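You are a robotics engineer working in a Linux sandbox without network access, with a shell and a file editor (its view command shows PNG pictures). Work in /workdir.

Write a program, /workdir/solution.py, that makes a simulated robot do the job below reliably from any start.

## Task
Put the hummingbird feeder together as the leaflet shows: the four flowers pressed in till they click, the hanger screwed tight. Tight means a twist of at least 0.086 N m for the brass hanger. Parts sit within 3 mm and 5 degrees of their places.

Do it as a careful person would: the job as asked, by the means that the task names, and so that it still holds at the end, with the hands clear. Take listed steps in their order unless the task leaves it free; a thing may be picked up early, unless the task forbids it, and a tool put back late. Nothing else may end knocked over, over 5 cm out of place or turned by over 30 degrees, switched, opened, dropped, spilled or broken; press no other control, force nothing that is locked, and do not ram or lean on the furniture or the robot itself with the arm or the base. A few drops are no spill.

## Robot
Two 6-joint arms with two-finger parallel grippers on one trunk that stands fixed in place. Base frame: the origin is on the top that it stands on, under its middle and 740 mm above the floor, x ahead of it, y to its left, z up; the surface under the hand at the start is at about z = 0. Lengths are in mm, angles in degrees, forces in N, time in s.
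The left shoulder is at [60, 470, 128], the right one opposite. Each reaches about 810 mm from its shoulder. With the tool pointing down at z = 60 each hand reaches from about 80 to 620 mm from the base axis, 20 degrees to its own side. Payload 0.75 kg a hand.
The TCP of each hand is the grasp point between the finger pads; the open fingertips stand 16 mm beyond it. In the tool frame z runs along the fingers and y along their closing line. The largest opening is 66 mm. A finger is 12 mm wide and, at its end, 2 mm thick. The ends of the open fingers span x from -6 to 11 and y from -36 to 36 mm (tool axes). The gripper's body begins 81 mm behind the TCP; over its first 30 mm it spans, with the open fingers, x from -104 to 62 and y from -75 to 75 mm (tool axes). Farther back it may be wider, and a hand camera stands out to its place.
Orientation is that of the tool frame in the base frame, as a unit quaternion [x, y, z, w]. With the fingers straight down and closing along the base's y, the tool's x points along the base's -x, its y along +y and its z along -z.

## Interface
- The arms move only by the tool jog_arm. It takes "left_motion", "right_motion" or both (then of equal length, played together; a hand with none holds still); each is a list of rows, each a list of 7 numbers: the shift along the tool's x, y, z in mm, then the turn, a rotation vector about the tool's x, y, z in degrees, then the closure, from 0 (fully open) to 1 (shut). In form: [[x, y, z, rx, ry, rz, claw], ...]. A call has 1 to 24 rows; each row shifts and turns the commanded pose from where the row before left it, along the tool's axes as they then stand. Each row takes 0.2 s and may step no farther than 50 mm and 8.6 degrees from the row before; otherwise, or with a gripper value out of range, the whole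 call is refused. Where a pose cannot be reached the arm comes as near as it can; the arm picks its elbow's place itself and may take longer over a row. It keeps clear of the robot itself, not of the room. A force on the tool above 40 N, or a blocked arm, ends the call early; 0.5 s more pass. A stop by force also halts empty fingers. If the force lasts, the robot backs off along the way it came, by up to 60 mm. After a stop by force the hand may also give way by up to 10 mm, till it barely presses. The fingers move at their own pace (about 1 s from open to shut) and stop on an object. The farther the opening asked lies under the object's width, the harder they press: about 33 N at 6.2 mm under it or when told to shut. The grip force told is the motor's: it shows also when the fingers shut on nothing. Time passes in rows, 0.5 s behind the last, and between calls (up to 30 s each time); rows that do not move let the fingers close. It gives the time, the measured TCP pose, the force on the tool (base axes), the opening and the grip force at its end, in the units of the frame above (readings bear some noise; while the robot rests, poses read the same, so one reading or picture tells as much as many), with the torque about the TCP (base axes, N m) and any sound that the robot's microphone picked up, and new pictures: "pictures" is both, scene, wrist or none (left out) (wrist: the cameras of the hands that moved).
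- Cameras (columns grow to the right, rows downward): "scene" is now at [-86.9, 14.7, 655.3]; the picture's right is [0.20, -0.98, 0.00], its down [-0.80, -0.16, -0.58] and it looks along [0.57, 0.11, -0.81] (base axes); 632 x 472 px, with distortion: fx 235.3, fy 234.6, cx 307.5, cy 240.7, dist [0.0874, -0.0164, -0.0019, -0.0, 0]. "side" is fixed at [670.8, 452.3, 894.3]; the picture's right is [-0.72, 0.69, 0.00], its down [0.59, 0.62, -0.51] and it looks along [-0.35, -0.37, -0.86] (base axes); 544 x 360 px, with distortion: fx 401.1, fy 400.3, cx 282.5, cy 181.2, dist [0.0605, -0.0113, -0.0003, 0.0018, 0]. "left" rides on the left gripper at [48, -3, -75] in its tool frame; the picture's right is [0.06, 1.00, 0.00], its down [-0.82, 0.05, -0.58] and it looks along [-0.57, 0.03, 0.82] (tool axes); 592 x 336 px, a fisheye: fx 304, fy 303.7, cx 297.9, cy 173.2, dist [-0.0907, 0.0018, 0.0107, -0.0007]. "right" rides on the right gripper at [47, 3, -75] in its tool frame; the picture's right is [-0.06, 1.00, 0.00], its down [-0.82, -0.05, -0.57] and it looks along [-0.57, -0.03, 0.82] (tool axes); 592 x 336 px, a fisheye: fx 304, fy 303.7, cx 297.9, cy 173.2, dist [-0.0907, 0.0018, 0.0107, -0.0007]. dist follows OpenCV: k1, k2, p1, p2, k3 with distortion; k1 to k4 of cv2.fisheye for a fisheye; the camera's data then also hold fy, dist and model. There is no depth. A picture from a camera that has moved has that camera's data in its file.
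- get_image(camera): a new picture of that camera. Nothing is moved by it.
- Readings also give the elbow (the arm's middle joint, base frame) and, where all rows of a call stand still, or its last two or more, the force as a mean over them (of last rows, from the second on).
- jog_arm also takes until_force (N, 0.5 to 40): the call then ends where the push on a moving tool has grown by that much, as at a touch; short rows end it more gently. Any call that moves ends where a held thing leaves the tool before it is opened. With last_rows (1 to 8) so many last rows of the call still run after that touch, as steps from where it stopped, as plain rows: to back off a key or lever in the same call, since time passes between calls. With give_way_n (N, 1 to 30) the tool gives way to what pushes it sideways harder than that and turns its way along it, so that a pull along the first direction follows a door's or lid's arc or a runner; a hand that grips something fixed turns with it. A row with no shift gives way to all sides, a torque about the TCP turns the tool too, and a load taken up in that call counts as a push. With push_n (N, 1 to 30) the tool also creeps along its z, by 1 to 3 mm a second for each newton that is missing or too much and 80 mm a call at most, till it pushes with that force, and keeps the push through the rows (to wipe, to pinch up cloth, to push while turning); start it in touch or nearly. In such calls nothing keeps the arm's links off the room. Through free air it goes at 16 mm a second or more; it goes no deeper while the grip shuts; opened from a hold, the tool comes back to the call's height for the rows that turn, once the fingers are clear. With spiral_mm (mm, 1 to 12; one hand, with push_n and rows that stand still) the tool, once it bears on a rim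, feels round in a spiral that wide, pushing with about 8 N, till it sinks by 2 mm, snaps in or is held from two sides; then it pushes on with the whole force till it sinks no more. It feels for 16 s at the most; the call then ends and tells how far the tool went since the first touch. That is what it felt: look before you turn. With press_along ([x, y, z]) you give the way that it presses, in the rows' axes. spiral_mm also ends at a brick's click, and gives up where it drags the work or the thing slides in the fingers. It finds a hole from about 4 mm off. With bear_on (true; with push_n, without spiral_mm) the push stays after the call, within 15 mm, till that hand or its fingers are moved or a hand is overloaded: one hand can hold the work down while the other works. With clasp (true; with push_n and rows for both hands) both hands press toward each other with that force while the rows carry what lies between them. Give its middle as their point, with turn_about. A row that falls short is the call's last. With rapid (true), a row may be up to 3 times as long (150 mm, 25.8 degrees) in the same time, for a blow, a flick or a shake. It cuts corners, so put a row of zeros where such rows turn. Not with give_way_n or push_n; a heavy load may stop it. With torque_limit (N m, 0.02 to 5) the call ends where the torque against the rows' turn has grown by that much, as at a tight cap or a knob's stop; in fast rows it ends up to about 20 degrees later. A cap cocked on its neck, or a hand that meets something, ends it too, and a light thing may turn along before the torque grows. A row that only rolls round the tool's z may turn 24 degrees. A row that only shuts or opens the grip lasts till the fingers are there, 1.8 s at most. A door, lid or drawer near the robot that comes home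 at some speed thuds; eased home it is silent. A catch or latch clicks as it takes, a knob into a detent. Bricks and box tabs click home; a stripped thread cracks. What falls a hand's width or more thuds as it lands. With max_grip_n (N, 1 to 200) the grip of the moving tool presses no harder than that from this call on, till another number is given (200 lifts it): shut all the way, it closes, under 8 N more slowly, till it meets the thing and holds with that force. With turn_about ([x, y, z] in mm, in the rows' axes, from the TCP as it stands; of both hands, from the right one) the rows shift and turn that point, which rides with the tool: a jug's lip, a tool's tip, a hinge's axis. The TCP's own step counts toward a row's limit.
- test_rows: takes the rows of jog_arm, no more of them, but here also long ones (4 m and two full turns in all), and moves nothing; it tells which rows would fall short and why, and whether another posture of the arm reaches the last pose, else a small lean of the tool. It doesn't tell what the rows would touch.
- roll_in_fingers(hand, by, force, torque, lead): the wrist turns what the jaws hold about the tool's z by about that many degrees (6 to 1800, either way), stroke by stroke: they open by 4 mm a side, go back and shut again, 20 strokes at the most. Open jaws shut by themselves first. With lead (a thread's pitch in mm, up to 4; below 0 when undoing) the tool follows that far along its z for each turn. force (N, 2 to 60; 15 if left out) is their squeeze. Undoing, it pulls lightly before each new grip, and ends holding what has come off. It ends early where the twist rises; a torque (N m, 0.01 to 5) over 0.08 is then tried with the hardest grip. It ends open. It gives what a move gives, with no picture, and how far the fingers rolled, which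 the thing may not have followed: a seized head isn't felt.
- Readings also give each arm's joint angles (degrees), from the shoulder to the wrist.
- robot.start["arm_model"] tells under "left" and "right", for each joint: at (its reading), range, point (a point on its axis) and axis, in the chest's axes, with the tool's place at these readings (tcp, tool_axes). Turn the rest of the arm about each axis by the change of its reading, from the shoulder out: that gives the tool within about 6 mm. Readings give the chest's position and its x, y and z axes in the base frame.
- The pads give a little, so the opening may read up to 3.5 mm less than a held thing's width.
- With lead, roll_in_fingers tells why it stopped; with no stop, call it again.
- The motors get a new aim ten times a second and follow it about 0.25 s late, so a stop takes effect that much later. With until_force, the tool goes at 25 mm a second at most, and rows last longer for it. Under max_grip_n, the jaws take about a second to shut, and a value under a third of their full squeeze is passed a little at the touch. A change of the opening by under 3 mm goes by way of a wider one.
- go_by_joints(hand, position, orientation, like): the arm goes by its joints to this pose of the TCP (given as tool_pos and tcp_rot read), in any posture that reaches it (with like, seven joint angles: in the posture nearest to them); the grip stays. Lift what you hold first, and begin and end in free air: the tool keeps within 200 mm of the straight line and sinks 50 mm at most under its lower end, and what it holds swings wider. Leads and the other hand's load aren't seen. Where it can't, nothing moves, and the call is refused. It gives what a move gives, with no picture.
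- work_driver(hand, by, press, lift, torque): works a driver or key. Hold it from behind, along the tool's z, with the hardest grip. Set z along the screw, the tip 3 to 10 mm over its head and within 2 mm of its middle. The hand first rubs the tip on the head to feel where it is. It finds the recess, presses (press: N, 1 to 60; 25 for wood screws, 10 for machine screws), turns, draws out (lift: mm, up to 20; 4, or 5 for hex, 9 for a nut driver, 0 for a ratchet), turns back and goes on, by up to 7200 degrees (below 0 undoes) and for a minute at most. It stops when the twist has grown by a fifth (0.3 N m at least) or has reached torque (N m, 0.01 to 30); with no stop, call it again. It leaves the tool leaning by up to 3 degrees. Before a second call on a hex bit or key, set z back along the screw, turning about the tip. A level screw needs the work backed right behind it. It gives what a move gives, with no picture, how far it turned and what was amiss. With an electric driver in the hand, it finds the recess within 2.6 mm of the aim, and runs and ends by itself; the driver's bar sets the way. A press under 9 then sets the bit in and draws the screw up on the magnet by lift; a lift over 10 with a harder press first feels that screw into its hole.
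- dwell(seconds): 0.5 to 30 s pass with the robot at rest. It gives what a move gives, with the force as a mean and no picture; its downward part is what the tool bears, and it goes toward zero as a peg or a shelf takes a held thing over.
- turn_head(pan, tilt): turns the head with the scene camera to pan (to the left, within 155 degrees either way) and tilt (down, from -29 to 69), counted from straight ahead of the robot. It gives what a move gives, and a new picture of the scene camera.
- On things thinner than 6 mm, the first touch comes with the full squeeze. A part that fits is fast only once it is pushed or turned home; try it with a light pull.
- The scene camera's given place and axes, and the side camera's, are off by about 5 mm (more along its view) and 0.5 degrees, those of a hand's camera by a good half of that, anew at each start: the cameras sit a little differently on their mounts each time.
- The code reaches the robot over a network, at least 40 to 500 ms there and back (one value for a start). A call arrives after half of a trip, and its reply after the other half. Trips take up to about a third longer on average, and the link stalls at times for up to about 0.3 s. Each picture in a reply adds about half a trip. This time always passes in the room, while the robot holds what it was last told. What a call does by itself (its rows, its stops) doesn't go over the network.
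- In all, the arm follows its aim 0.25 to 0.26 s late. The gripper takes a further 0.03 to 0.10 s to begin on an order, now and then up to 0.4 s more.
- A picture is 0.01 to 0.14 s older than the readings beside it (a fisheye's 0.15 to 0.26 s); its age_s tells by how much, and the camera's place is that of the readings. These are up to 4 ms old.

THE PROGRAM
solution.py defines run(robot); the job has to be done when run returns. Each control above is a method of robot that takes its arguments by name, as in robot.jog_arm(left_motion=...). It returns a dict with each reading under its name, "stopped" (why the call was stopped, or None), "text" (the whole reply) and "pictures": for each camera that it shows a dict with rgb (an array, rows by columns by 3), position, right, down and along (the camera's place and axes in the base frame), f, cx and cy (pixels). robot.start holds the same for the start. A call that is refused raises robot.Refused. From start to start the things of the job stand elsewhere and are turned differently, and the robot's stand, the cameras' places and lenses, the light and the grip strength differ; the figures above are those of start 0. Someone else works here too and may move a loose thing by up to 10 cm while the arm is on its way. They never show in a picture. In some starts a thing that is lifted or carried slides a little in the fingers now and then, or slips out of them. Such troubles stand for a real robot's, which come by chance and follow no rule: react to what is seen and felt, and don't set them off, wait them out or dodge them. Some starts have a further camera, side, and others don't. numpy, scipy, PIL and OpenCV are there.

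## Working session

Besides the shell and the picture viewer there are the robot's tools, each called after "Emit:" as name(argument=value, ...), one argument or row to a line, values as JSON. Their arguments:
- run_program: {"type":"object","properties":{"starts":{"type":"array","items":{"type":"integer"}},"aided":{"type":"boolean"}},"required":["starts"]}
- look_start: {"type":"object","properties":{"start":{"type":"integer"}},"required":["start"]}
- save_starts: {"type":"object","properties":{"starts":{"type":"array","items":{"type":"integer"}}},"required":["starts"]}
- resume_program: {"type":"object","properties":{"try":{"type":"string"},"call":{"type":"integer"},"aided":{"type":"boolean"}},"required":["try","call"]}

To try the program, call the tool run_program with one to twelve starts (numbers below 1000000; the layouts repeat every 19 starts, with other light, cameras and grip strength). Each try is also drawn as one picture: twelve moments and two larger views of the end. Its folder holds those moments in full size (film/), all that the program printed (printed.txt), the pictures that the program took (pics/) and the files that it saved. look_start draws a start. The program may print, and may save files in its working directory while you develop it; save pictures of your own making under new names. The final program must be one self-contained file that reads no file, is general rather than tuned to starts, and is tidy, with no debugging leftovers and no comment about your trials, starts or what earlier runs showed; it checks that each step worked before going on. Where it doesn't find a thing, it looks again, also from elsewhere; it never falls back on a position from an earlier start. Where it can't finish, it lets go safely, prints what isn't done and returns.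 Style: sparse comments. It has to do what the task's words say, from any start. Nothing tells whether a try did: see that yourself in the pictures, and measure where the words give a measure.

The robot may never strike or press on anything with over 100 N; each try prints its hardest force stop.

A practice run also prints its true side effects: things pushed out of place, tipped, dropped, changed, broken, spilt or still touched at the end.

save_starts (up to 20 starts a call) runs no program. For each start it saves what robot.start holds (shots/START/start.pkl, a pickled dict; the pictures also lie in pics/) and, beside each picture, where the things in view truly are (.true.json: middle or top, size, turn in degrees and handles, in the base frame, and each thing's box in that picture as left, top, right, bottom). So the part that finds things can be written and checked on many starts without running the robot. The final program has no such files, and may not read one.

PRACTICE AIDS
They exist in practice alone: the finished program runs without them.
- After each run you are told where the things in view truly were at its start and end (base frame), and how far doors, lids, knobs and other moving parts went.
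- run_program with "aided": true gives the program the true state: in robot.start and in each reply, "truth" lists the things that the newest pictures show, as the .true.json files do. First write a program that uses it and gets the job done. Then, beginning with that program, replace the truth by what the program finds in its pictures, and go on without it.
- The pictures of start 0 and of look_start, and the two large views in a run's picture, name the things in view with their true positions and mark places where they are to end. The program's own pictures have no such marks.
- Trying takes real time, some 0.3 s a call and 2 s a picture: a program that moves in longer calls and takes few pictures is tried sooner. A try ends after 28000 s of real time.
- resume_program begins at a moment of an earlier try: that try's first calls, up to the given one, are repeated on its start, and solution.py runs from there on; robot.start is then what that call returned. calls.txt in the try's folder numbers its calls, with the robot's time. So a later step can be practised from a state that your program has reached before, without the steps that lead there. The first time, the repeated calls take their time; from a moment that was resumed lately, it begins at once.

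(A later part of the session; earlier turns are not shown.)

```bash
cd /workdir; cat src/g_job.py
```

```text
# ---------------------------------------------------------------- the job

HOVER, DIP = 5.0, 6.5
TIGHT = 0.16


def reconcile(thing, base, sights, tilt):
    """The poses of a part and of the feeder's base from (view's number, view, part, fit), less each view's error."""
    centre = thing.pose.p
    spread = [4] * 3 + [np.radians(tilt)] * 3 + [30, 30, 0.2, 0.002, 0.002, 1] + ([1.5] * 3 + [0.007] * 3) * 2
    H, g = np.diag(1 / np.square(spread)), np.zeros(24)
    for k, view, part, found in sights:
        middle = Pose(part.shape.middle)
        guess = part.pose * middle
        J = np.zeros((6, 24))
        for first in (0 if part is thing else 6, 12 + 6 * k):
            J[:, first:first + 6] = np.eye(6)
            J[:3, first + 3:first + 6] = np.cross(np.eye(3), guess.p - centre).T
        weighted = J.T @ np.linalg.inv(found.spread(view))
        H += weighted @ J
        g += weighted @ guess.error_to(found.pose * middle)
    steps = np.linalg.solve(H, g).reshape(4, 6)
    return [Pose(centre + step[:3], exp(step[3:])) * part.pose.shifted(-centre)
            for part, step in zip((thing, base), steps)]


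def squeezed(grip, in_hand):
    """How a part lies in the hand once the pads have centred it."""
    R = swing(in_hand.axis, in_hand.axis * [1, 0, 1]) @ in_hand.R
    if grip is RING:
        R = swing(R[:, 1], EY * np.sign(R[1, 1])) @ R
    return Pose(in_hand(grip.height * UP) * [1, 0, 1] - grip.height * R[:, 2], R)


class Job:
    def __init__(self, robot):
        self.robot = robot
        self.arms = []
        self.arms += [Arm(robot, side, self.arms) for side in ('left', 'right')]
        self.room = Room(self.arms)
        self.finder, self.planner = Finder(robot, self.room), Planner(self.room)
        self.calibrated = False
        self.setbacks = self.misses = 0
        self.twists = []

    def remaining(self):
        fitted = [thing.kind for thing in self.room.feeder]
        return [kind for kind in STEPS for _ in range(kind.count - fitted.count(kind))]

    def run(self):
        rounds = 0
        while self.remaining() and self.setbacks < 12 and rounds < 70:
            rounds += 1
            self.planner.daring = min(3 * self.setbacks, 15)
            self.finder.viewpoint = VIEWPOINTS[max(self.setbacks - 1, 0) % len(VIEWPOINTS)]
            if not self.attempt(self.advance, self.remaining()[0]):
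                self.setbacks += 1
                self.finder.fallen = True
                for arm in self.arms:
                    self.attempt(self.recover, arm)
        for arm in self.arms:
            if arm.held and not self.attempt(self.put_aside, arm):
                self.attempt(self.lower_and_let_go, arm)
            self.attempt(self.room.park, arm)
        if self.remaining():
            print('Not done:', ', '.join(kind.name for kind in self.remaining()))
        else:
            print('The feeder is put together.')

    def attempt(self, action, *arguments):
        try:
            action(*arguments)
            return True
        except (Setback, self.robot.Refused, ValueError, cv2.error) as setback:
            print('Setback:', setback)
            return False

    def advance(self, kind):
        """Looks round, then moves one thing: a part toward its seat, or the basin to where both arms reach it."""
        room, planner = self.room, self.planner
        if not self.calibrated:
            self.finder.calibrate()
            self.calibrated = True
        self.finder.survey(kind)
        arm = next((arm for arm in self.arms if arm.held), None)
        thing = arm.held if arm else self.choose(kind)
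        seats = [Pose(planner.basin_spot(thing)[0])] if thing.kind is BASIN else room.seats(thing.kind)
        if not arm:
            costs, hands = planner.ways(thing, thing.pose)
            if room.started(thing):
                return self.make_fast(thing, costs, hands)
            k, hold = planner.plan(thing, seats, costs)[:2]
            arm = self.arms[k]
            self.reach_for(arm, thing, thing.kind.holds[hold][0], hands[k, hold])
            self.close_on(arm, thing)
            arm.held, self.misses = thing, 0
            self.lift(arm)
        self.check_hold(arm, arm.look())
        target, hand, final = planner.plan(thing, seats, self.present_hold(arm), regrasp=self.misses > 1)[2:]
        if final and thing.kind is not BASIN:
            self.mount(arm, target, hand)
        else:
            self.set_down(arm, target, hand)

    def choose(self, kind):
        room, basin = self.room, self.room.feeder[0]
        between_arms = np.mean([arm.home.p for arm in self.arms], axis=0) - 80 * EX
        parts = sorted((thing for thing in room.loose if thing.kind is kind),
                       key=lambda thing: norm(thing.pose.p - between_arms))
        for part in parts:
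            if room.started(part) or room.on_feeder(part) and self.planner.can_take(part):
                return part
        _, lack, present_lack = self.planner.basin_spot(basin)
        pressing = lack < 10 or kind is CUP or self.setbacks > 1
        if kind is not HANGER and present_lack > lack + (12 if pressing else 40) and self.planner.can_take(basin):
            return basin
        within_reach = list(filter(self.planner.can_take, parts))
        if not within_reach:
            for part in parts:
                self.finder.forget(part)
            raise Setback(f'no {kind.name} is ' + ('within reach' if parts else 'to be seen'))
        return within_reach[self.setbacks // 3 % len(within_reach)]

    # Taking and leaving

    def reach_for(self, arm, thing, grip, hand):
        self.room.park(self.room.partner(arm))
        arm.opening = self.planner.opening(grip)
        self.room.travel(arm, hand.backed(60))
        arm.grip = grip
        for back in (22, 0):
            hand = self.retarget(arm, thing, hand)
            arm.line(hand.backed(back))
        if grip is not FINGERTIPS:
            arm.settle(self.retarget(arm, thing, hand, may_hide=True), 1.3)

    def retarget(self, arm, thing, hand, may_hide=False):
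        """Looks at the thing again, and gives the hand's pose for where it is now. Up close the fingers may hide it."""
        if thing.kind is HANGER and self.room.started(thing):
            self.follow_feeder(arm, thing)
            return hand_on(RING, thing.pose, hand.R)
        view, z = self.room.isolate(arm.look(), thing), thing.pose.p[2]
        heights = self.room.supports(thing.pose.p, 15) if thing.kind is HANGER and not stance(thing.pose) else []
        propped = z > 19 or min(abs(thing.pose.tilt - tilt) for tilt in thing.kind.tilts) > 6
        fits = [locate(view, thing, 25, (height - z) * UP, slack=(15, 15, 6), tilt=5 if propped else 1.5, yaw=8)
                for height in [height for height in heights if abs(height - z) < 20] or [z]]
        found = max(fits, key=lambda found: found.share)
        if not (found.good(0.5) or found.good(0.4, 100)) or norm((found.pose.p - thing.pose.p) * LEVEL) > 22:
            if may_hide:
                return hand
            self.finder.forget(thing)
            raise Setback(f'the {thing.kind.name} is not where it was')
        pose, line = turned_right(view, thing.kind, found).pose, None
        self.room.place(thing, upright(pose.p, pose.yaw) if thing.kind is BASIN else pose)
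        if stance(pose) % 180:
            line = heading(pose.axis) + 90
        elif arm.grip.yaw is not None:
            line = heading(pose.R[:, 1]) + arm.grip.yaw
        spin = 0 if line is None else wrap(line - heading(hand.R[:, 1]), 180)
        return hand_on(arm.grip, pose, turn(UP, spin) @ hand.R)

    def close_on(self, arm, thing):
        arm.open(0)
        arm.in_hand = squeezed(arm.grip, arm.pose.inv() * thing.pose)
        if abs(arm.width - arm.grip.width + 0.5) > 3.5:
            self.finder.forget(thing)
            raise Setback(f'the {thing.kind.name} is not properly gripped')

    def lift(self, arm):
        part = arm.pose * arm.in_hand
        on_rod = norm((part.p - self.room.feeder[0].pose.p) * LEVEL) < 10 and arm.held.kind is not BASIN
        arm.line(arm.pose.shifted(max(20, on_rod * (arm.held.kind.mouth + 10 - part.p[2])) * UP))

    def check_hold(self, arm, view):
        """Sees how the thing lies in the fingers; it may have slid or swung."""
        thing = arm.held
        if not arm.holding:
            raise Setback(f'the {thing.kind.name} has left the fingers')
        view, shape = self.room.isolate(view, thing), thing.kind.shape
        found = fit(view, shape, arm.pose * arm.in_hand, tilt=10, spin=FIXED if arm.grip is RING else 10)
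        if not found.good(0.75) and arm.grip is not RING:
            pinch = Pose(arm.grip.pinch)
            guesses = [arm.pose * pinch * Pose(slide * UP, turn(EY, pivot)) * pinch.inv() * arm.in_hand
                       for slide, pivot in zip(*combinations([0, 7], [0, -15, 15, -35, 35, -60, 60]))]
            found = max(found, search(view, shape, guesses, 8, keep=6, tilt=10, spin=10), key=Fit.merit)
        if found.good(0.5, 15):
            arm.in_hand = arm.pose.inv() * found.pose
        self.room.place(thing, arm.pose * arm.in_hand)
        return found

    def present_hold(self, arm):
        """Costs by arm and hold that leave only the one nearest to how the thing is held."""
        axis, holds = arm.in_hand.axis, arm.held.kind.holds
        lean = np.degrees(np.arctan2(-axis[0], -axis[2]))
        off = [abs(wrap(lean - other)) + 1000 * (grip is not arm.grip) for grip, other in holds]
        costs = np.full((2, len(holds)), np.inf)
        costs[self.arms.index(arm), np.argmin(off)] = 0
        return costs

    def carrying_to(self, arm, target, hand):
        """The pose near that hand which has the held thing at the target's point and along its axis."""
        part = hand * arm.in_hand
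        part = Pose(target.p, swing(part.axis, target.axis) @ part.R)
        if arm.held.kind is COVER:
            # The leaflet has the ports in line with the basin's spokes.
            part = Pose(part.p, turn(UP, wrap(self.room.feeder[0].pose.yaw - part.yaw, 30)) @ part.R)
        return part * arm.in_hand.inv()

    def set_down(self, arm, target, hand):
        thing = arm.held
        self.room.travel(arm, self.carrying_to(arm, target.shifted(20 * UP), hand))
        self.check_hold(arm, arm.look())
        arm.line(self.carrying_to(arm, target.shifted(6 * UP), arm.pose), 7)
        arm.line(self.carrying_to(arm, target.shifted(-2 * UP), arm.pose), 3, learn=False)
        rest = arm.pose * arm.in_hand
        self.room.place(thing, Pose(rest.p * LEVEL + target.p * UP, swing(rest.axis, target.axis) @ rest.R))
        self.let_go(arm)
        self.finder.forget(thing)

    def let_go(self, arm):
        if arm.opening == 0:
            arm.press(2)
        arm.held = None
        arm.open(max(arm.grip.opening, min(arm.width + 10, OPENING) * (arm.opening == 0)))
        arm.grip = None
        arm.line(arm.chain.within_reach(arm.pose.backed(45)), 8)

    def recover(self, arm):
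        """Brings the hand into free air after a setback, still holding what it carries."""
        thing = arm.held
        if thing:
            self.room.place(thing, arm.pose * arm.in_hand)
            if not self.room.started(thing):
                if arm.holding:
                    return self.lift(arm)
                self.room.place(thing, upright(thing.pose.p * LEVEL, thing.pose.yaw))
                self.finder.forget(thing)
        if arm.grip:
            self.let_go(arm)

    def put_aside(self, arm):
        kind = arm.held.kind
        spots = [kind.resting(spot, tilt, yaw) for spot in self.planner.free_spots(arm.held)
                 for tilt in kind.tilts for yaw in range(0, 360 if tilt % 180 else 1, 45)]
        spots = spots or [kind.resting(arm.pose.p * LEVEL, 0, 0)]
        self.set_down(arm, *self.planner.plan(arm.held, spots, self.present_hold(arm))[2:4])

    def lower_and_let_go(self, arm):
        drop = self.room.gaps(arm.pose, arm.balls(), arm.held).min()
        arm.line(arm.pose.shifted(-excess(drop) * UP), learn=False)
        self.let_go(arm)

    # Putting together

    def watch(self, point, *arms):
        """Brings these hands' cameras to look on from the side."""
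        for arm in arms:
            self.room.face(arm, point, 250, 30)

    def measure(self, arm, thing):
        """Both hands' cameras tell where the thing is against the feeder."""
        room, base = self.room, self.room.base
        views = [arm.look(), room.partner(arm).look()]
        own = arm.held and self.check_hold(arm, views[0])
        tilt = FIXED if thing.kind is HANGER else 10
        sights = []
        for k, whole in enumerate(views):
            view, shift = room.isolate(whole, base), np.zeros(3)
            found = locate(view, base, 25, slack=6, tilt=1.5, spin=10)
            if found.good(0.5, 80):
                sights.append((k, view, base, found))
                shift = found.pose.p - base.pose.p
            for flower in (part for part in room.feeder if part.kind is FLOWER):
                view = room.isolate(whole, flower)
                found = fit(view, flower.shape, flower.pose.shifted(shift), slack=4, tilt=1.5, spin=5)
                if found.good(0.75, 30):
                    sights.append((k, view, flower, found))
            view = room.isolate(whole, thing)
            found = own if own and not k else locate(view, thing, 8, shift, slack=6, tilt=tilt, spin=10)
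            if found.good(0.4, 15):
                sights.append((k, view, thing, found))
        for subject in (base, thing):
            if not any(sight[2] is subject for sight in sights):
                if subject is not arm.held:
                    self.finder.forget(subject)
                raise Setback(f'the {subject.kind.name} is not to be seen')
        thing.pose, pose = reconcile(thing, base, sights, 5 * tilt)
        room.place(base, upright(pose.p * LEVEL + base.kind.seat * UP, pose.yaw))
        arm.in_hand = arm.pose.inv() * thing.pose

    def mount(self, arm, seat, hand):
        thing, base = arm.held, self.room.base
        kind, on_base = thing.kind, base.pose.inv() * seat
        depth = kind.mouth - kind.seat
        self.room.travel(arm, self.carrying_to(arm, seat.shifted((depth + 18) * UP), hand))
        self.watch(seat.p * LEVEL + (0.6 * kind.mouth + 10) * UP, self.room.partner(arm))
        self.misses += 1
        arm.heard = ''
        self.enter(arm, on_base.shifted(depth * UP))
        if kind is HANGER:
            return self.screw(arm, thing)
        seat = base.pose * on_base
        arm.line(self.carrying_to(arm, seat.shifted(-UP), arm.pose), 5, learn=False)
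        thing.pose = Pose(seat.p, (arm.pose * arm.in_hand).R)
        clicked = self.press_home(arm, thing)
        if kind is FLOWER and not clicked:
            raise Setback('the flower has not clicked')
        self.accept(arm, thing, 4 if clicked else 2.5)

    def press_home(self, arm, thing):
        for force in (9, 12, 15, 18) if thing.kind is FLOWER else [7]:
            if 'snap' not in arm.heard:
                arm.press(force)
        self.let_go(arm)
        return 'snap' in arm.heard

    def enter(self, arm, mouth):
        """Lines the held part up over the mouth and dips it; after a miss it lifts and tries a little aside."""
        thing, base = arm.held, self.room.base
        for attempt in range(9):
            aside = turn(UP, 137.5 * attempt) @ EX * (0.4 + 0.15 * attempt) * (attempt > 1)
            self.line_up(arm, mouth.shifted(aside))
            before = arm.q
            part = arm.pose(arm.in_hand.p)
            arm.dip(part, part[2] - (base.pose * mouth).p[2] + DIP)
            self.measure(arm, thing)
            off = thing.pose.p - (base.pose * mouth).p
            if off[2] < -1.7 and norm(off[:2]) < 6:
                return
            arm.follow(np.array([np.r_[arm.q[0], before[1] - 0.1, arm.q[2:]]]) + arm.bias, learn=False)
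        raise Setback(f'the {thing.kind.name} does not go in')

    def line_up(self, arm, mouth):
        """Brings the held part a little above the mouth, onto the arc along which it will dip."""
        thing = arm.held
        for _ in range(6):
            self.measure(arm, thing)
            target, sinking = self.room.base.pose * mouth, arm.dip_per_degree(thing.pose.p)
            rise, height = sinking / sinking[2], thing.pose.p[2] - target.p[2]
            goal = self.carrying_to(arm, target.shifted(HOVER * rise), arm.pose)
            shift = target.p + height * rise - thing.pose.p
            if norm(shift) > 6 or abs(height - HOVER) > 4 or np.degrees(norm(arm.pose.error_to(goal)[3:])) > 2.2:
                if self.room.gaps(goal, hand_balls(arm.width), thing).min() < 0:
                    raise Setback(f'no room to line up the {thing.kind.name}')
                arm.line(goal, 6)
            elif norm(shift) > 0.7:
                arm.nudge(thing.pose.p, shift)
            if norm(shift) < 1.5 and abs(height - HOVER) < 4:
                return

    def accept(self, arm, thing, within):
        """Counts the part as fitted once it is seen to sit in its place."""
        room = self.room
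        self.measure(arm, thing)
        off = min((thing.pose.p - seat.p for seat in room.seats(thing.kind)), key=norm)
        if norm(off[:2]) > max(within, 2.5) or abs(off[2]) > within or thing.pose.tilt > 2 * max(within, 2.2):
            raise Setback(f'the {thing.kind.name} does not sit right')
        thing.pose = upright(thing.pose.p - off, thing.pose.yaw)
        if thing.kind is COVER:
            thing.shape = COVER_ON_BASIN
        room.loose.remove(thing)
        room.feeder.append(thing)
        self.setbacks = 0
        print(f'Fitted the {thing.kind.name}, {norm(off):.1f} mm from its place.')

    def make_fast(self, thing, costs, hands):
        """Goes on with a part that is in the feeder: screws the hanger, or pushes a flower with the fingertips."""
        hold = thing.kind.holds.index((thing.kind.grips[0], 0))
        k = np.argmin(costs[:, hold])
        if np.isinf(costs[k, hold]):
            raise Setback(f'the {thing.kind.name} is out of reach')
        arm, grip = self.arms[k], RING if thing.kind is HANGER else FINGERTIPS
        arm.heard = ''
        self.reach_for(arm, thing, grip, hand_on(grip, thing.pose, hands.R[k, hold]))
        if thing.kind is HANGER:
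            self.close_on(arm, thing)
            return self.screw(arm, thing)
        clicked = self.press_home(arm, thing)
        self.watch(thing.pose.p, self.room.partner(arm))
        self.accept(arm, thing, 4 if clicked else 1.2)

    def screw(self, arm, hanger):
        """Half turns with regrips, pressing down so that the feeder does not turn along."""
        self.room.park(self.room.partner(arm))
        arm.held = None
        for _ in range(14):
            if self.stroke(arm, hanger):
                break
            arm.press(2)
            arm.open(50)
            arm.send([arm.aim - [0, 0, 0, 0, 0, 180]])
            self.follow_feeder(arm, hanger)
            arm.settle(hand_on(RING, hanger.pose, hand_turn(heading(arm.pose.R[:, 1]) - 90)), 1.3)
            self.close_on(arm, hanger)
        else:
            raise Setback('the hanger does not get tight')
        self.let_go(arm)
        self.follow_feeder(arm, hanger)
        self.watch(hanger.pose.p, arm, self.room.partner(arm))
        self.accept(arm, hanger, 2.5)

    def follow_feeder(self, arm, hanger):
        """The feeder may slide while the hanger is turned; the hanger stays on its axis."""
        base = self.room.base
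        found = locate(self.room.isolate(arm.look(), base), base, 25, slack=(8, 8, 2), tilt=1, spin=FIXED)
        if found.good(0.5, 80):
            self.room.place(base, upright([*found.pose.p[:2], base.pose.p[2]], base.pose.yaw))
            hanger.pose = upright([*found.pose.p[:2], hanger.pose.p[2]], hanger.pose.yaw)

    def stroke(self, arm, hanger):
        """Turns the hanger about its own axis to the wrist's end; True once the twist shows that it is tight."""
        start, roll, done = arm.pose, arm.q[5], 0
        centre = Pose((start * arm.in_hand).p)
        while roll + done < 149:
            free = min(np.median(self.twists + [0.08] * 3), 0.14)
            seating = np.mean(self.twists[-2:] or 0) > free + 0.06
            step = min(6 if seating else 30, 150 - roll - done)
            angles = np.linspace(done, done + step, int(step / 7.6) + 2)[bool(done):]
            path = arm.chain.joints(centre * Pose(R=turn(UP, -angles)) * centre.inv() * start, roll + angles)
            arm.send([arm.pushing_aim(q, 16 if seating else 12) for q in path - arm.bias], wait=1)
            done, pose = done + step, arm.pose * arm.in_hand
            hanger.pose = upright([*pose.p[:2], np.clip(pose.p[2], HANGER.seat, HANGER.seat + 4)], pose.yaw)
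            if not arm.holding:
                raise Setback('the hanger has left the fingers')
            self.twists.append(arm.twist)
            if len(self.twists) > 3 and np.mean(self.twists[-3:]) > free + TIGHT:
                return True
        return False


def run(robot):
    Job(robot).run()
```

```bash
cd /workdir; cat src/e_room.py
```

```text
# ---------------------------------------------------------------- the table

CELL = 3.0
LEANING = 0.45   # the leaflet leans back by more than this
VIEWPOINTS = ((10, 0), (35, 0), (25, 40), (25, -40))   # lean and yaw of a hand that looks for a part
XS, YS = np.arange(-30, 1000, CELL), np.arange(-780, 780, CELL)


def from_above(view, image, z):
    return view.sample(image, view.project(lattice(XS, YS, z)).reshape(len(XS), len(YS), 2))


def square(size):
    return np.ones((int(size / CELL),) * 2, np.uint8)


def pressure(gaps, margin):
    return (excess(margin, gaps) ** 2).sum(axis=-1)


class Room:
    """What stands where, and how the hands can move among it."""

    def __init__(self, arms):
        self.arms = arms
        self.loose, self.feeder = [], []
        self.board = self.table = self.tall = None
        # The trunk and the arms' feet, as (x, y, radius, top).
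        self.fixtures = [(0, 0, 45, 900)]
        self.fixtures += [(*arm.chain.shoulder[:2], *size) for arm in arms for size in ((105, 30), (65, 175))]

    @property
    def things(self):
        return self.feeder + self.loose

    @property
    def base(self):
        """What the next part goes on."""
        return self.feeder[:2][-1]

    def partner(self, arm):
        return self.arms[1 - self.arms.index(arm)]

    def place(self, thing, pose):
        """Notes a thing's new pose; the parts of the feeder move as one."""
        change = pose * thing.pose.inv()
        for part in self.feeder if thing in self.feeder else []:
            part.pose = change * part.pose
        thing.pose = pose

    def seats(self, kind):
        points = self.feeder[1].pose(PORTS) if kind is FLOWER else [self.feeder[0].pose.p]
        taken = [part.pose.p for part in self.feeder if part.kind is kind]
        return [Pose(point * LEVEL + kind.seat * UP) for point in points
                if all(norm((point - p) * LEVEL) > 20 for p in taken)]

    def started(self, thing):
        """True for a flower in a port or the hanger on the rod, which have yet to be made fast."""
        kind, pose = thing.kind, thing.pose
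        return (kind in (FLOWER, HANGER) and len(self.feeder) > 1 and pose.tilt < 15 and pose.p[2] < kind.mouth - 2
                and any(norm((pose.p - seat.p) * [1, 1, 0.5]) < 7 for seat in self.seats(kind)))

    def supports(self, point, doubt):
        outside = self.from_board(point[None])[0] - 4
        heights = [0] * bool(outside > -doubt) + [BOARD_TOP] * bool(outside < doubt)
        if len(self.feeder) > 1 and norm((point - self.feeder[0].pose.p) * LEVEL) < 80 + doubt:
            heights += [FLOWER.mouth, (HANGER.seat if self.feeder[-1].kind is CUP else FLOWER.seat) + 2]
        return heights

    def chart(self, view):
        """Finds the table top, and takes wide stretches that are not plain table (the leaflet, the wall) as tall."""
        shades = np.log(cv2.GaussianBlur(view.rgb, (0, 0), 1) + 0.1 * view.light)
        slope = np.hypot(*np.gradient(shades, axis=(0, 1))).max(axis=2)
        usual = np.median(view.sample(slope, view.project(lattice(range(120, 480, 10), range(-300, 300, 10), 0))))
        labels = ndimage.label(cv2.morphologyEx(np.uint8(slope < max(3 * usual, 0.015)), cv2.MORPH_OPEN, disc(7)))[0]
        plain = np.uint8(labels == 1 + np.argmax(np.bincount(labels.ravel())[1:])) * np.uint8(255)
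        outline = cv2.convexHull(cv2.findNonZero(from_above(view, plain, 0)))
        self.table = cv2.fillConvexPoly(np.zeros((len(XS), len(YS)), np.uint8), outline, 1)
        other = from_above(view, ~plain & ~view.hidden, 0) > 127
        for thing in self.things:
            other &= np.hypot(XS[:, None] - thing.pose.p[0], YS - thing.pose.p[1]) > thing.kind.radius
        tall = cv2.erode(cv2.morphologyEx(np.uint8(other), cv2.MORPH_OPEN, square(270)), disc(5))
        tall[XS < 400] = 0
        self.tall = np.minimum(cv2.distanceTransform(1 - tall, cv2.DIST_L2, 5) * CELL, 500)

    def find_board(self, view):
        wood = np.uint8(from_above(view, view.mask('wood'), BOARD_TOP) > 127) & self.table & (self.tall > 0)
        wood = cv2.morphologyEx(cv2.morphologyEx(wood, cv2.MORPH_CLOSE, disc(7)), cv2.MORPH_OPEN, disc(17))
        outlines = cv2.findContours(wood, cv2.RETR_EXTERNAL, cv2.CHAIN_APPROX_SIMPLE)[0]
        for outline in sorted(outlines, key=cv2.contourArea):
            corners = np.array([XS[0], YS[0]]) + CELL * cv2.boxPoints(cv2.minAreaRect(outline))[:, ::-1]
            sides = np.array(sorted(np.diff(corners[:3], axis=0), key=norm, reverse=True))
            if abs(norm(sides) - 2 * BOARD_HALF).max() < 45:
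                self.board = upright([*corners.mean(axis=0), 0], heading(sides[0]))
                self.refit_board(view)

    def refit_board(self, view):
        options = dict(slack=(8, 8, 0.3), tilt=0.2, spin=2)
        fits = fit(view, BOARD, self.board, **options), search(view, BOARD, [self.board], 20, **options)
        found = max(fits, key=Fit.merit)
        if found.good(0.5, 60):
            self.board = upright(found.pose.p * LEVEL, found.pose.yaw)

    def from_tall(self, points):
        if self.tall is None:
            return np.full(points.shape[:-1], 500.0)
        cells = (points[..., 1::-1] - [YS[0], XS[0]]) / CELL
        return View.sample(self.tall, cells.reshape(-1, *cells.shape[-2:]), outside=500).reshape(points.shape[:-1])

    def from_board(self, points):
        if self.board is None:
            return np.full(points.shape[:-1], 500.0)
        outside = abs(self.board.inv()(points)[..., :2]) - BOARD_HALF
        return norm(excess(outside)) + np.minimum(outside.max(axis=-1), 0)

    def leads(self, view, kind):
        """Points toward which the view shows a patch like that kind's, the clearest first."""
        inner, outer = kind.footprint
        ticks = np.arange(-int(outer / CELL) - 8, int(outer / CELL) + 9) * CELL
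        r = np.hypot(ticks, ticks[:, None])
        core, guard = (r >= inner) & (r <= outer), (r > outer + 10) & (r < outer + 22)
        colour = from_above(view, view.mask(kind.shape.colour) & ~view.hidden, kind.marks[0])
        score = cv2.filter2D(np.float32(colour) / 255, -1, core / core.sum() - guard / guard.sum())
        score *= self.table & (self.tall > 0) & (XS[:, None] < 700)
        points = []
        while score.max() > 0.15 and len(points) < 9:
            i, j = np.unravel_index(np.argmax(score), score.shape)
            points.append(np.array([XS[i], YS[j], kind.marks[0]]))
            score[np.hypot(XS[:, None] - XS[i], YS - YS[j]) < outer + 12] = 0
        return points

    def isolate(self, view, thing):
        """The view without whatever might be taken for that thing or might hide it."""
        others = [(other.kind.shape, other.pose) for other in self.things if other not in [thing] + self.feeder[:2]]
        return view.without([(shape, pose) for shape, pose in others if thing.shape.colour in ('red', shape.colour)])

    def unexplained(self, view, kinds, margin):
        """The view without the known things of those kinds' colour; the basin and the cover may lie on each other."""
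        colour = kinds[0].shape.colour
        pieces = [(shape, thing.pose) for thing in self.things for shape in (thing.kind.shape, thing.kind.shape.inset)]
        alike = [(shape, pose) for shape, pose in pieces if shape and shape.colour == colour != 'red']
        return view.without(alike, margin)

    def gaps(self, poses, outline, ignore=None):
        """For each pose of this outline of balls: its gap to the table, then to each thing in the room."""
        points, radii = np.float32(poses(outline[:, :3])), outline[:, 3]
        x, y, z = np.moveaxis(points, -1, 0)

        def gap(level, top):
            return (np.maximum(level, z - top) - radii).min(axis=-1)

        def to_post(cx, cy, radius, top):
            return gap(np.hypot(x - cx, y - cy) - radius, top)

        gaps = [gap(-np.inf, 0), gap(self.from_tall(points - LEANING * z[..., None] * EX) - 8, 290),
                gap(self.from_board(points), BOARD_TOP)] + [to_post(*fixture) for fixture in self.fixtures]
        for thing in self.things:
            if thing is not ignore and not (ignore in self.feeder and thing in self.feeder):
                discs = [(r, *thing.pose(height * UP)) for r, height in thing.kind.outline]
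                slant = norm(thing.pose.axis[:2])
                gaps.append(np.min([to_post(cx, cy, r, cz + r * slant) for r, cx, cy, cz in discs], axis=0))
        return np.stack(gaps, axis=-1)

    def touches(self, pose, outline):
        return self.gaps(pose, outline)[2:].min() < 0

    def on_feeder(self, thing):
        return norm((thing.pose(thing.shape.points) - self.feeder[0].pose.p) * LEVEL).min() < BASIN.radius

    def gap_to_partner(self, arm, poses, outline):
        other = self.partner(arm)
        hand, (_, _, joints) = other.balls(), other.chain.frames(other.q + other.bias)
        body = np.vstack([np.c_[other.pose(hand[:, :3]), hand[:, 3]], balls(rod(joints[2], joints[3], 8), 45)])
        if other.held:
            body = np.vstack([body - [0, 0, sinking, 0] for sinking in (0, 20, 40)])
        distance, nearest = cKDTree(body[:, :3]).query(poses(outline[:, :3]))
        return (distance - body[nearest, 3] - outline[:, 3]).min(axis=-1)[..., None]

    def travel(self, arm, goal):
        """Goes up, across and down; no higher than needed, so that what slips does not fall far."""
        chain, outline = arm.chain, arm.balls()
        start, end = arm.q + arm.bias, chain.joints(goal)
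        if not chain.allows(end - arm.bias, 1.5):
            raise Setback(f'the {arm.side} arm cannot reach')
        ends = chain.pose(np.array([start, end]))
        all_known = len(self.things) == 1 + sum(kind.count for kind in STEPS)
        floor = 25 if arm.held and all_known else 115
        routes = []
        for height in range(0, 331, 22):
            raised = chain.within_reach(ends.shifted(excess(height, ends.p[:, 2:]) * UP))
            tops = chain.joints(raised, np.array([start[5], end[5]]))
            way = np.linspace(*tops, 16), np.linspace(start, tops[0], 4), np.linspace(end, tops[1], 4)
            poses = chain.pose(np.vstack(way))
            gaps = np.c_[self.gaps(poses, outline, arm.held), self.gap_to_partner(arm, poses, outline)]
            across, legs, given = gaps[:16].min(axis=0), gaps[16:].min(axis=0), gaps[[16, 20]].min(axis=0)
            cost = (height + pressure(across[:1], floor) + pressure(across[1:], 28)
                    + 10 * pressure(legs, np.minimum(given, 15)))
            clear = np.minimum(across, legs + 3) > np.minimum(given - 2, 0)
            if clear.all() and chain.allows(tops - arm.bias, 1.5).all():
                routes.append((cost, [top for top, q in zip(tops, (start, end)) if abs(top - q).max() > 0.1] + [end]))
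        if not routes:
            raise Setback(f'no clear way for the {arm.side} arm')
        arm.follow(np.array(min(routes, key=lambda route: route[0])[1]))

    def face(self, arm, point, distance, lean, yaw=0):
        """Brings the hand's camera to look at the point, as nearly from that side as there is room."""
        yaws, leans, farther = combinations(np.arange(-90, 91, 15), np.arange(-30, 56, 5), [0, 35, 70])
        R = hand_turn(heading(point - arm.chain.shoulder) + yaws, leans)
        hands = Pose(point - apply(R, arm.mount.p + np.outer(distance + farther, SIGHT)), R)
        gaps = np.c_[self.gaps(hands, arm.balls(), arm.held), self.gap_to_partner(arm, hands, arm.balls())]
        sight = balls(arm.mount.p + np.outer(np.linspace(0, distance - 35, 12), SIGHT), 0)
        cost = (arm.chain.strain(hands) + ((leans - lean) / 8) ** 2 + ((yaws - yaw) / 25) ** 2 + (farther / 30) ** 2
                + pressure(gaps[:, :1], 110) / 50 + pressure(gaps[:, 1:], 40) / 50
                + pressure(self.gap_to_partner(arm, hands, sight), 20) / 20)
        cost[(gaps.min(axis=1) < 8) | (gaps[:, -1] < 25)] = np.inf
        if np.isinf(cost.min()):
            raise Setback(f'the {arm.side} hand has no room to look')
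        self.travel(arm, hands[np.argmin(cost)])

    def park(self, *arms):
        """The hand that is farther from the feeder leaves first."""
        for arm in sorted(arms, key=lambda arm: -sum(norm(arm.pose.p - part.pose.p) for part in self.feeder)):
            if abs(arm.q + arm.bias - arm.chain.joints(arm.home)).max() > 8:
                self.travel(arm, arm.home)
            if not arm.in_step:
                arm.go_home_by_joints()


class Finder:
    """Keeps the room up to date: the head camera gives leads, and a hand's camera follows them up."""

    def __init__(self, robot, room):
        self.robot, self.room = robot, room
        self.calibration = Calibration(room.arms)
        self.hints, self.viewpoint = [], VIEWPOINTS[0]
        self.basin_seen = self.fallen = False

    def missing(self, kinds):
        if BASIN in kinds:
            return [] if self.basin_seen else [BASIN]
        return [kind for kind in kinds if sum(thing.kind is kind for thing in self.room.things) < kind.count]

    def forget(self, thing):
        if thing in self.room.feeder:
            self.basin_seen, self.room.feeder[0].place = False, None
        elif thing in self.room.loose:
            self.room.loose.remove(thing)
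        self.hints.append((thing.kind, thing.pose(thing.shape.middle)))

    def survey(self, needed, groups=([BASIN], [COVER], [CUP], [FLOWER, HANGER])):
        room = self.room
        room.park(*room.arms)
        view = View(self.robot.turn_head(pan=0, tilt=55)['pictures']['scene']).without_robot()
        room.chart(view)
        if room.board is None:
            room.find_board(view)
        for thing in room.feeder[:1] + room.loose:
            held = any(arm.held is thing for arm in room.arms)
            if not (held or room.started(thing) or self.still_there(view, thing)):
                self.forget(thing)
        hints, self.hints = self.hints, []
        for kinds in groups:
            for point in self.places_to_look(view, kinds, [point for kind, point in hints if kind in kinds], needed):
                if not self.missing(kinds):
                    break
                self.inspect(point, kinds)
            if not room.feeder:
                raise Setback('the basin is not to be seen')

    def still_there(self, view, thing):
        marks = view.project(thing.pose(np.outer(thing.kind.marks, UP)))
        return any(norm(view.project(point) - marks).min() < 8 for point in self.room.leads(view, thing.kind))

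    def places_to_look(self, view, kinds, hints, needed):
        room = self.room
        for point in room.leads(room.unexplained(view, kinds, 5), kinds[-1]):
            if room.unexplained(view, kinds, 6).shows(view.project([point]))[0]:
                yield point
        yield from hints
        if room.board is not None and HANGER in kinds:
            yield from room.board([[-55, 0, 30], [55, 0, 30]])
        for point in sorted(lattice(range(150, 601, 150), range(-450, 451, 150), 15), key=lambda p: norm(p - 300 * EX)):
            if BASIN not in kinds and (needed not in kinds or any(thing.kind is needed for thing in room.loose)):
                break
            if room.from_tall(point[None])[0] > 0 and room.gaps(Pose(point), balls(20 * UP, 0))[3:8].min() > 20:
                yield point

    def inspect(self, point, kinds):
        room = self.room
        arm = min(room.arms, key=lambda arm: norm(point - arm.chain.shoulder) + 1000 * bool(arm.held))
        lean, yaw = self.viewpoint
        room.face(arm, point, *((290, 30) if BASIN in kinds else (240, lean)), yaw)
        view = arm.look()
        if room.from_board(point[None])[0] < 80:
            room.refit_board(view)
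        while self.missing(kinds):
            rest = room.unexplained(view, kinds, 3)
            spots = [spot for spot in room.leads(rest, self.missing(kinds)[-1])
                     if angle(spot - view.pose.p, point - view.pose.p) < 26]
            sightings = (recognise(rest, self.missing(kinds), spot, room, self.fallen) for spot in spots[:4])
            kind, found = next(filter(None, sightings), (None, None))
            if kind is None:
                break
            if kind is not BASIN:
                room.loose.append(Thing(kind, found.pose))
            elif not room.feeder:
                room.feeder.append(Thing(kind, upright(found.pose.p * LEVEL, found.pose.yaw)))
            self.basin_seen |= kind is BASIN
            self.register(room.feeder[0] if kind is BASIN else room.loose[-1], [(arm, view, found)])

    def register(self, thing, sights):
        """Takes a thing's pose from (arm, view, fit) triples; True if they also served to calibrate the arms."""
        for _, _, found in sights:
            spin = (found.pose.inv() * thing.pose).yaw
            found.pose = found.pose * upright([0, 0, 0], spin - wrap(spin, thing.kind.period))
        pose = sights[0][2].pose
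        on_table = thing.kind is BASIN or thing.kind is COVER and pose.p[2] < 8 and pose.tilt < 4
        used = on_table and self.calibration.add(thing, sights)
        if on_table:
            pose = self.calibration.pose(thing.place) if used else upright(pose.p * LEVEL, pose.yaw)
        self.room.place(thing, pose)
        return used

    def calibrate(self):
        """Each hand looks at its own fingers, then both look at the basin together from several sides."""
        room = self.room
        room.park(*room.arms)
        for arm in room.arms:
            arm.find_fingers()
        room.feeder, self.basin_seen, self.calibration = [], False, Calibration(room.arms)
        self.survey(None, [[BASIN]])
        basin = room.feeder[0]
        for yaw, lean in ((0, 30), (-35, 35), (35, 25)):
            for arm in room.arms:
                room.face(arm, basin.pose(20 * UP), 290, lean, yaw)
            views = [(arm, arm.look()) for arm in room.arms]
            sights = [(arm, view, turned_right(view, BASIN, locate(view, basin, 120, tilt=8))) for arm, view in views]
            if not all(found.good(0.6, 100) for _, _, found in sights) or not self.register(basin, sights):
                raise Setback('the views of the basin do not agree')
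```

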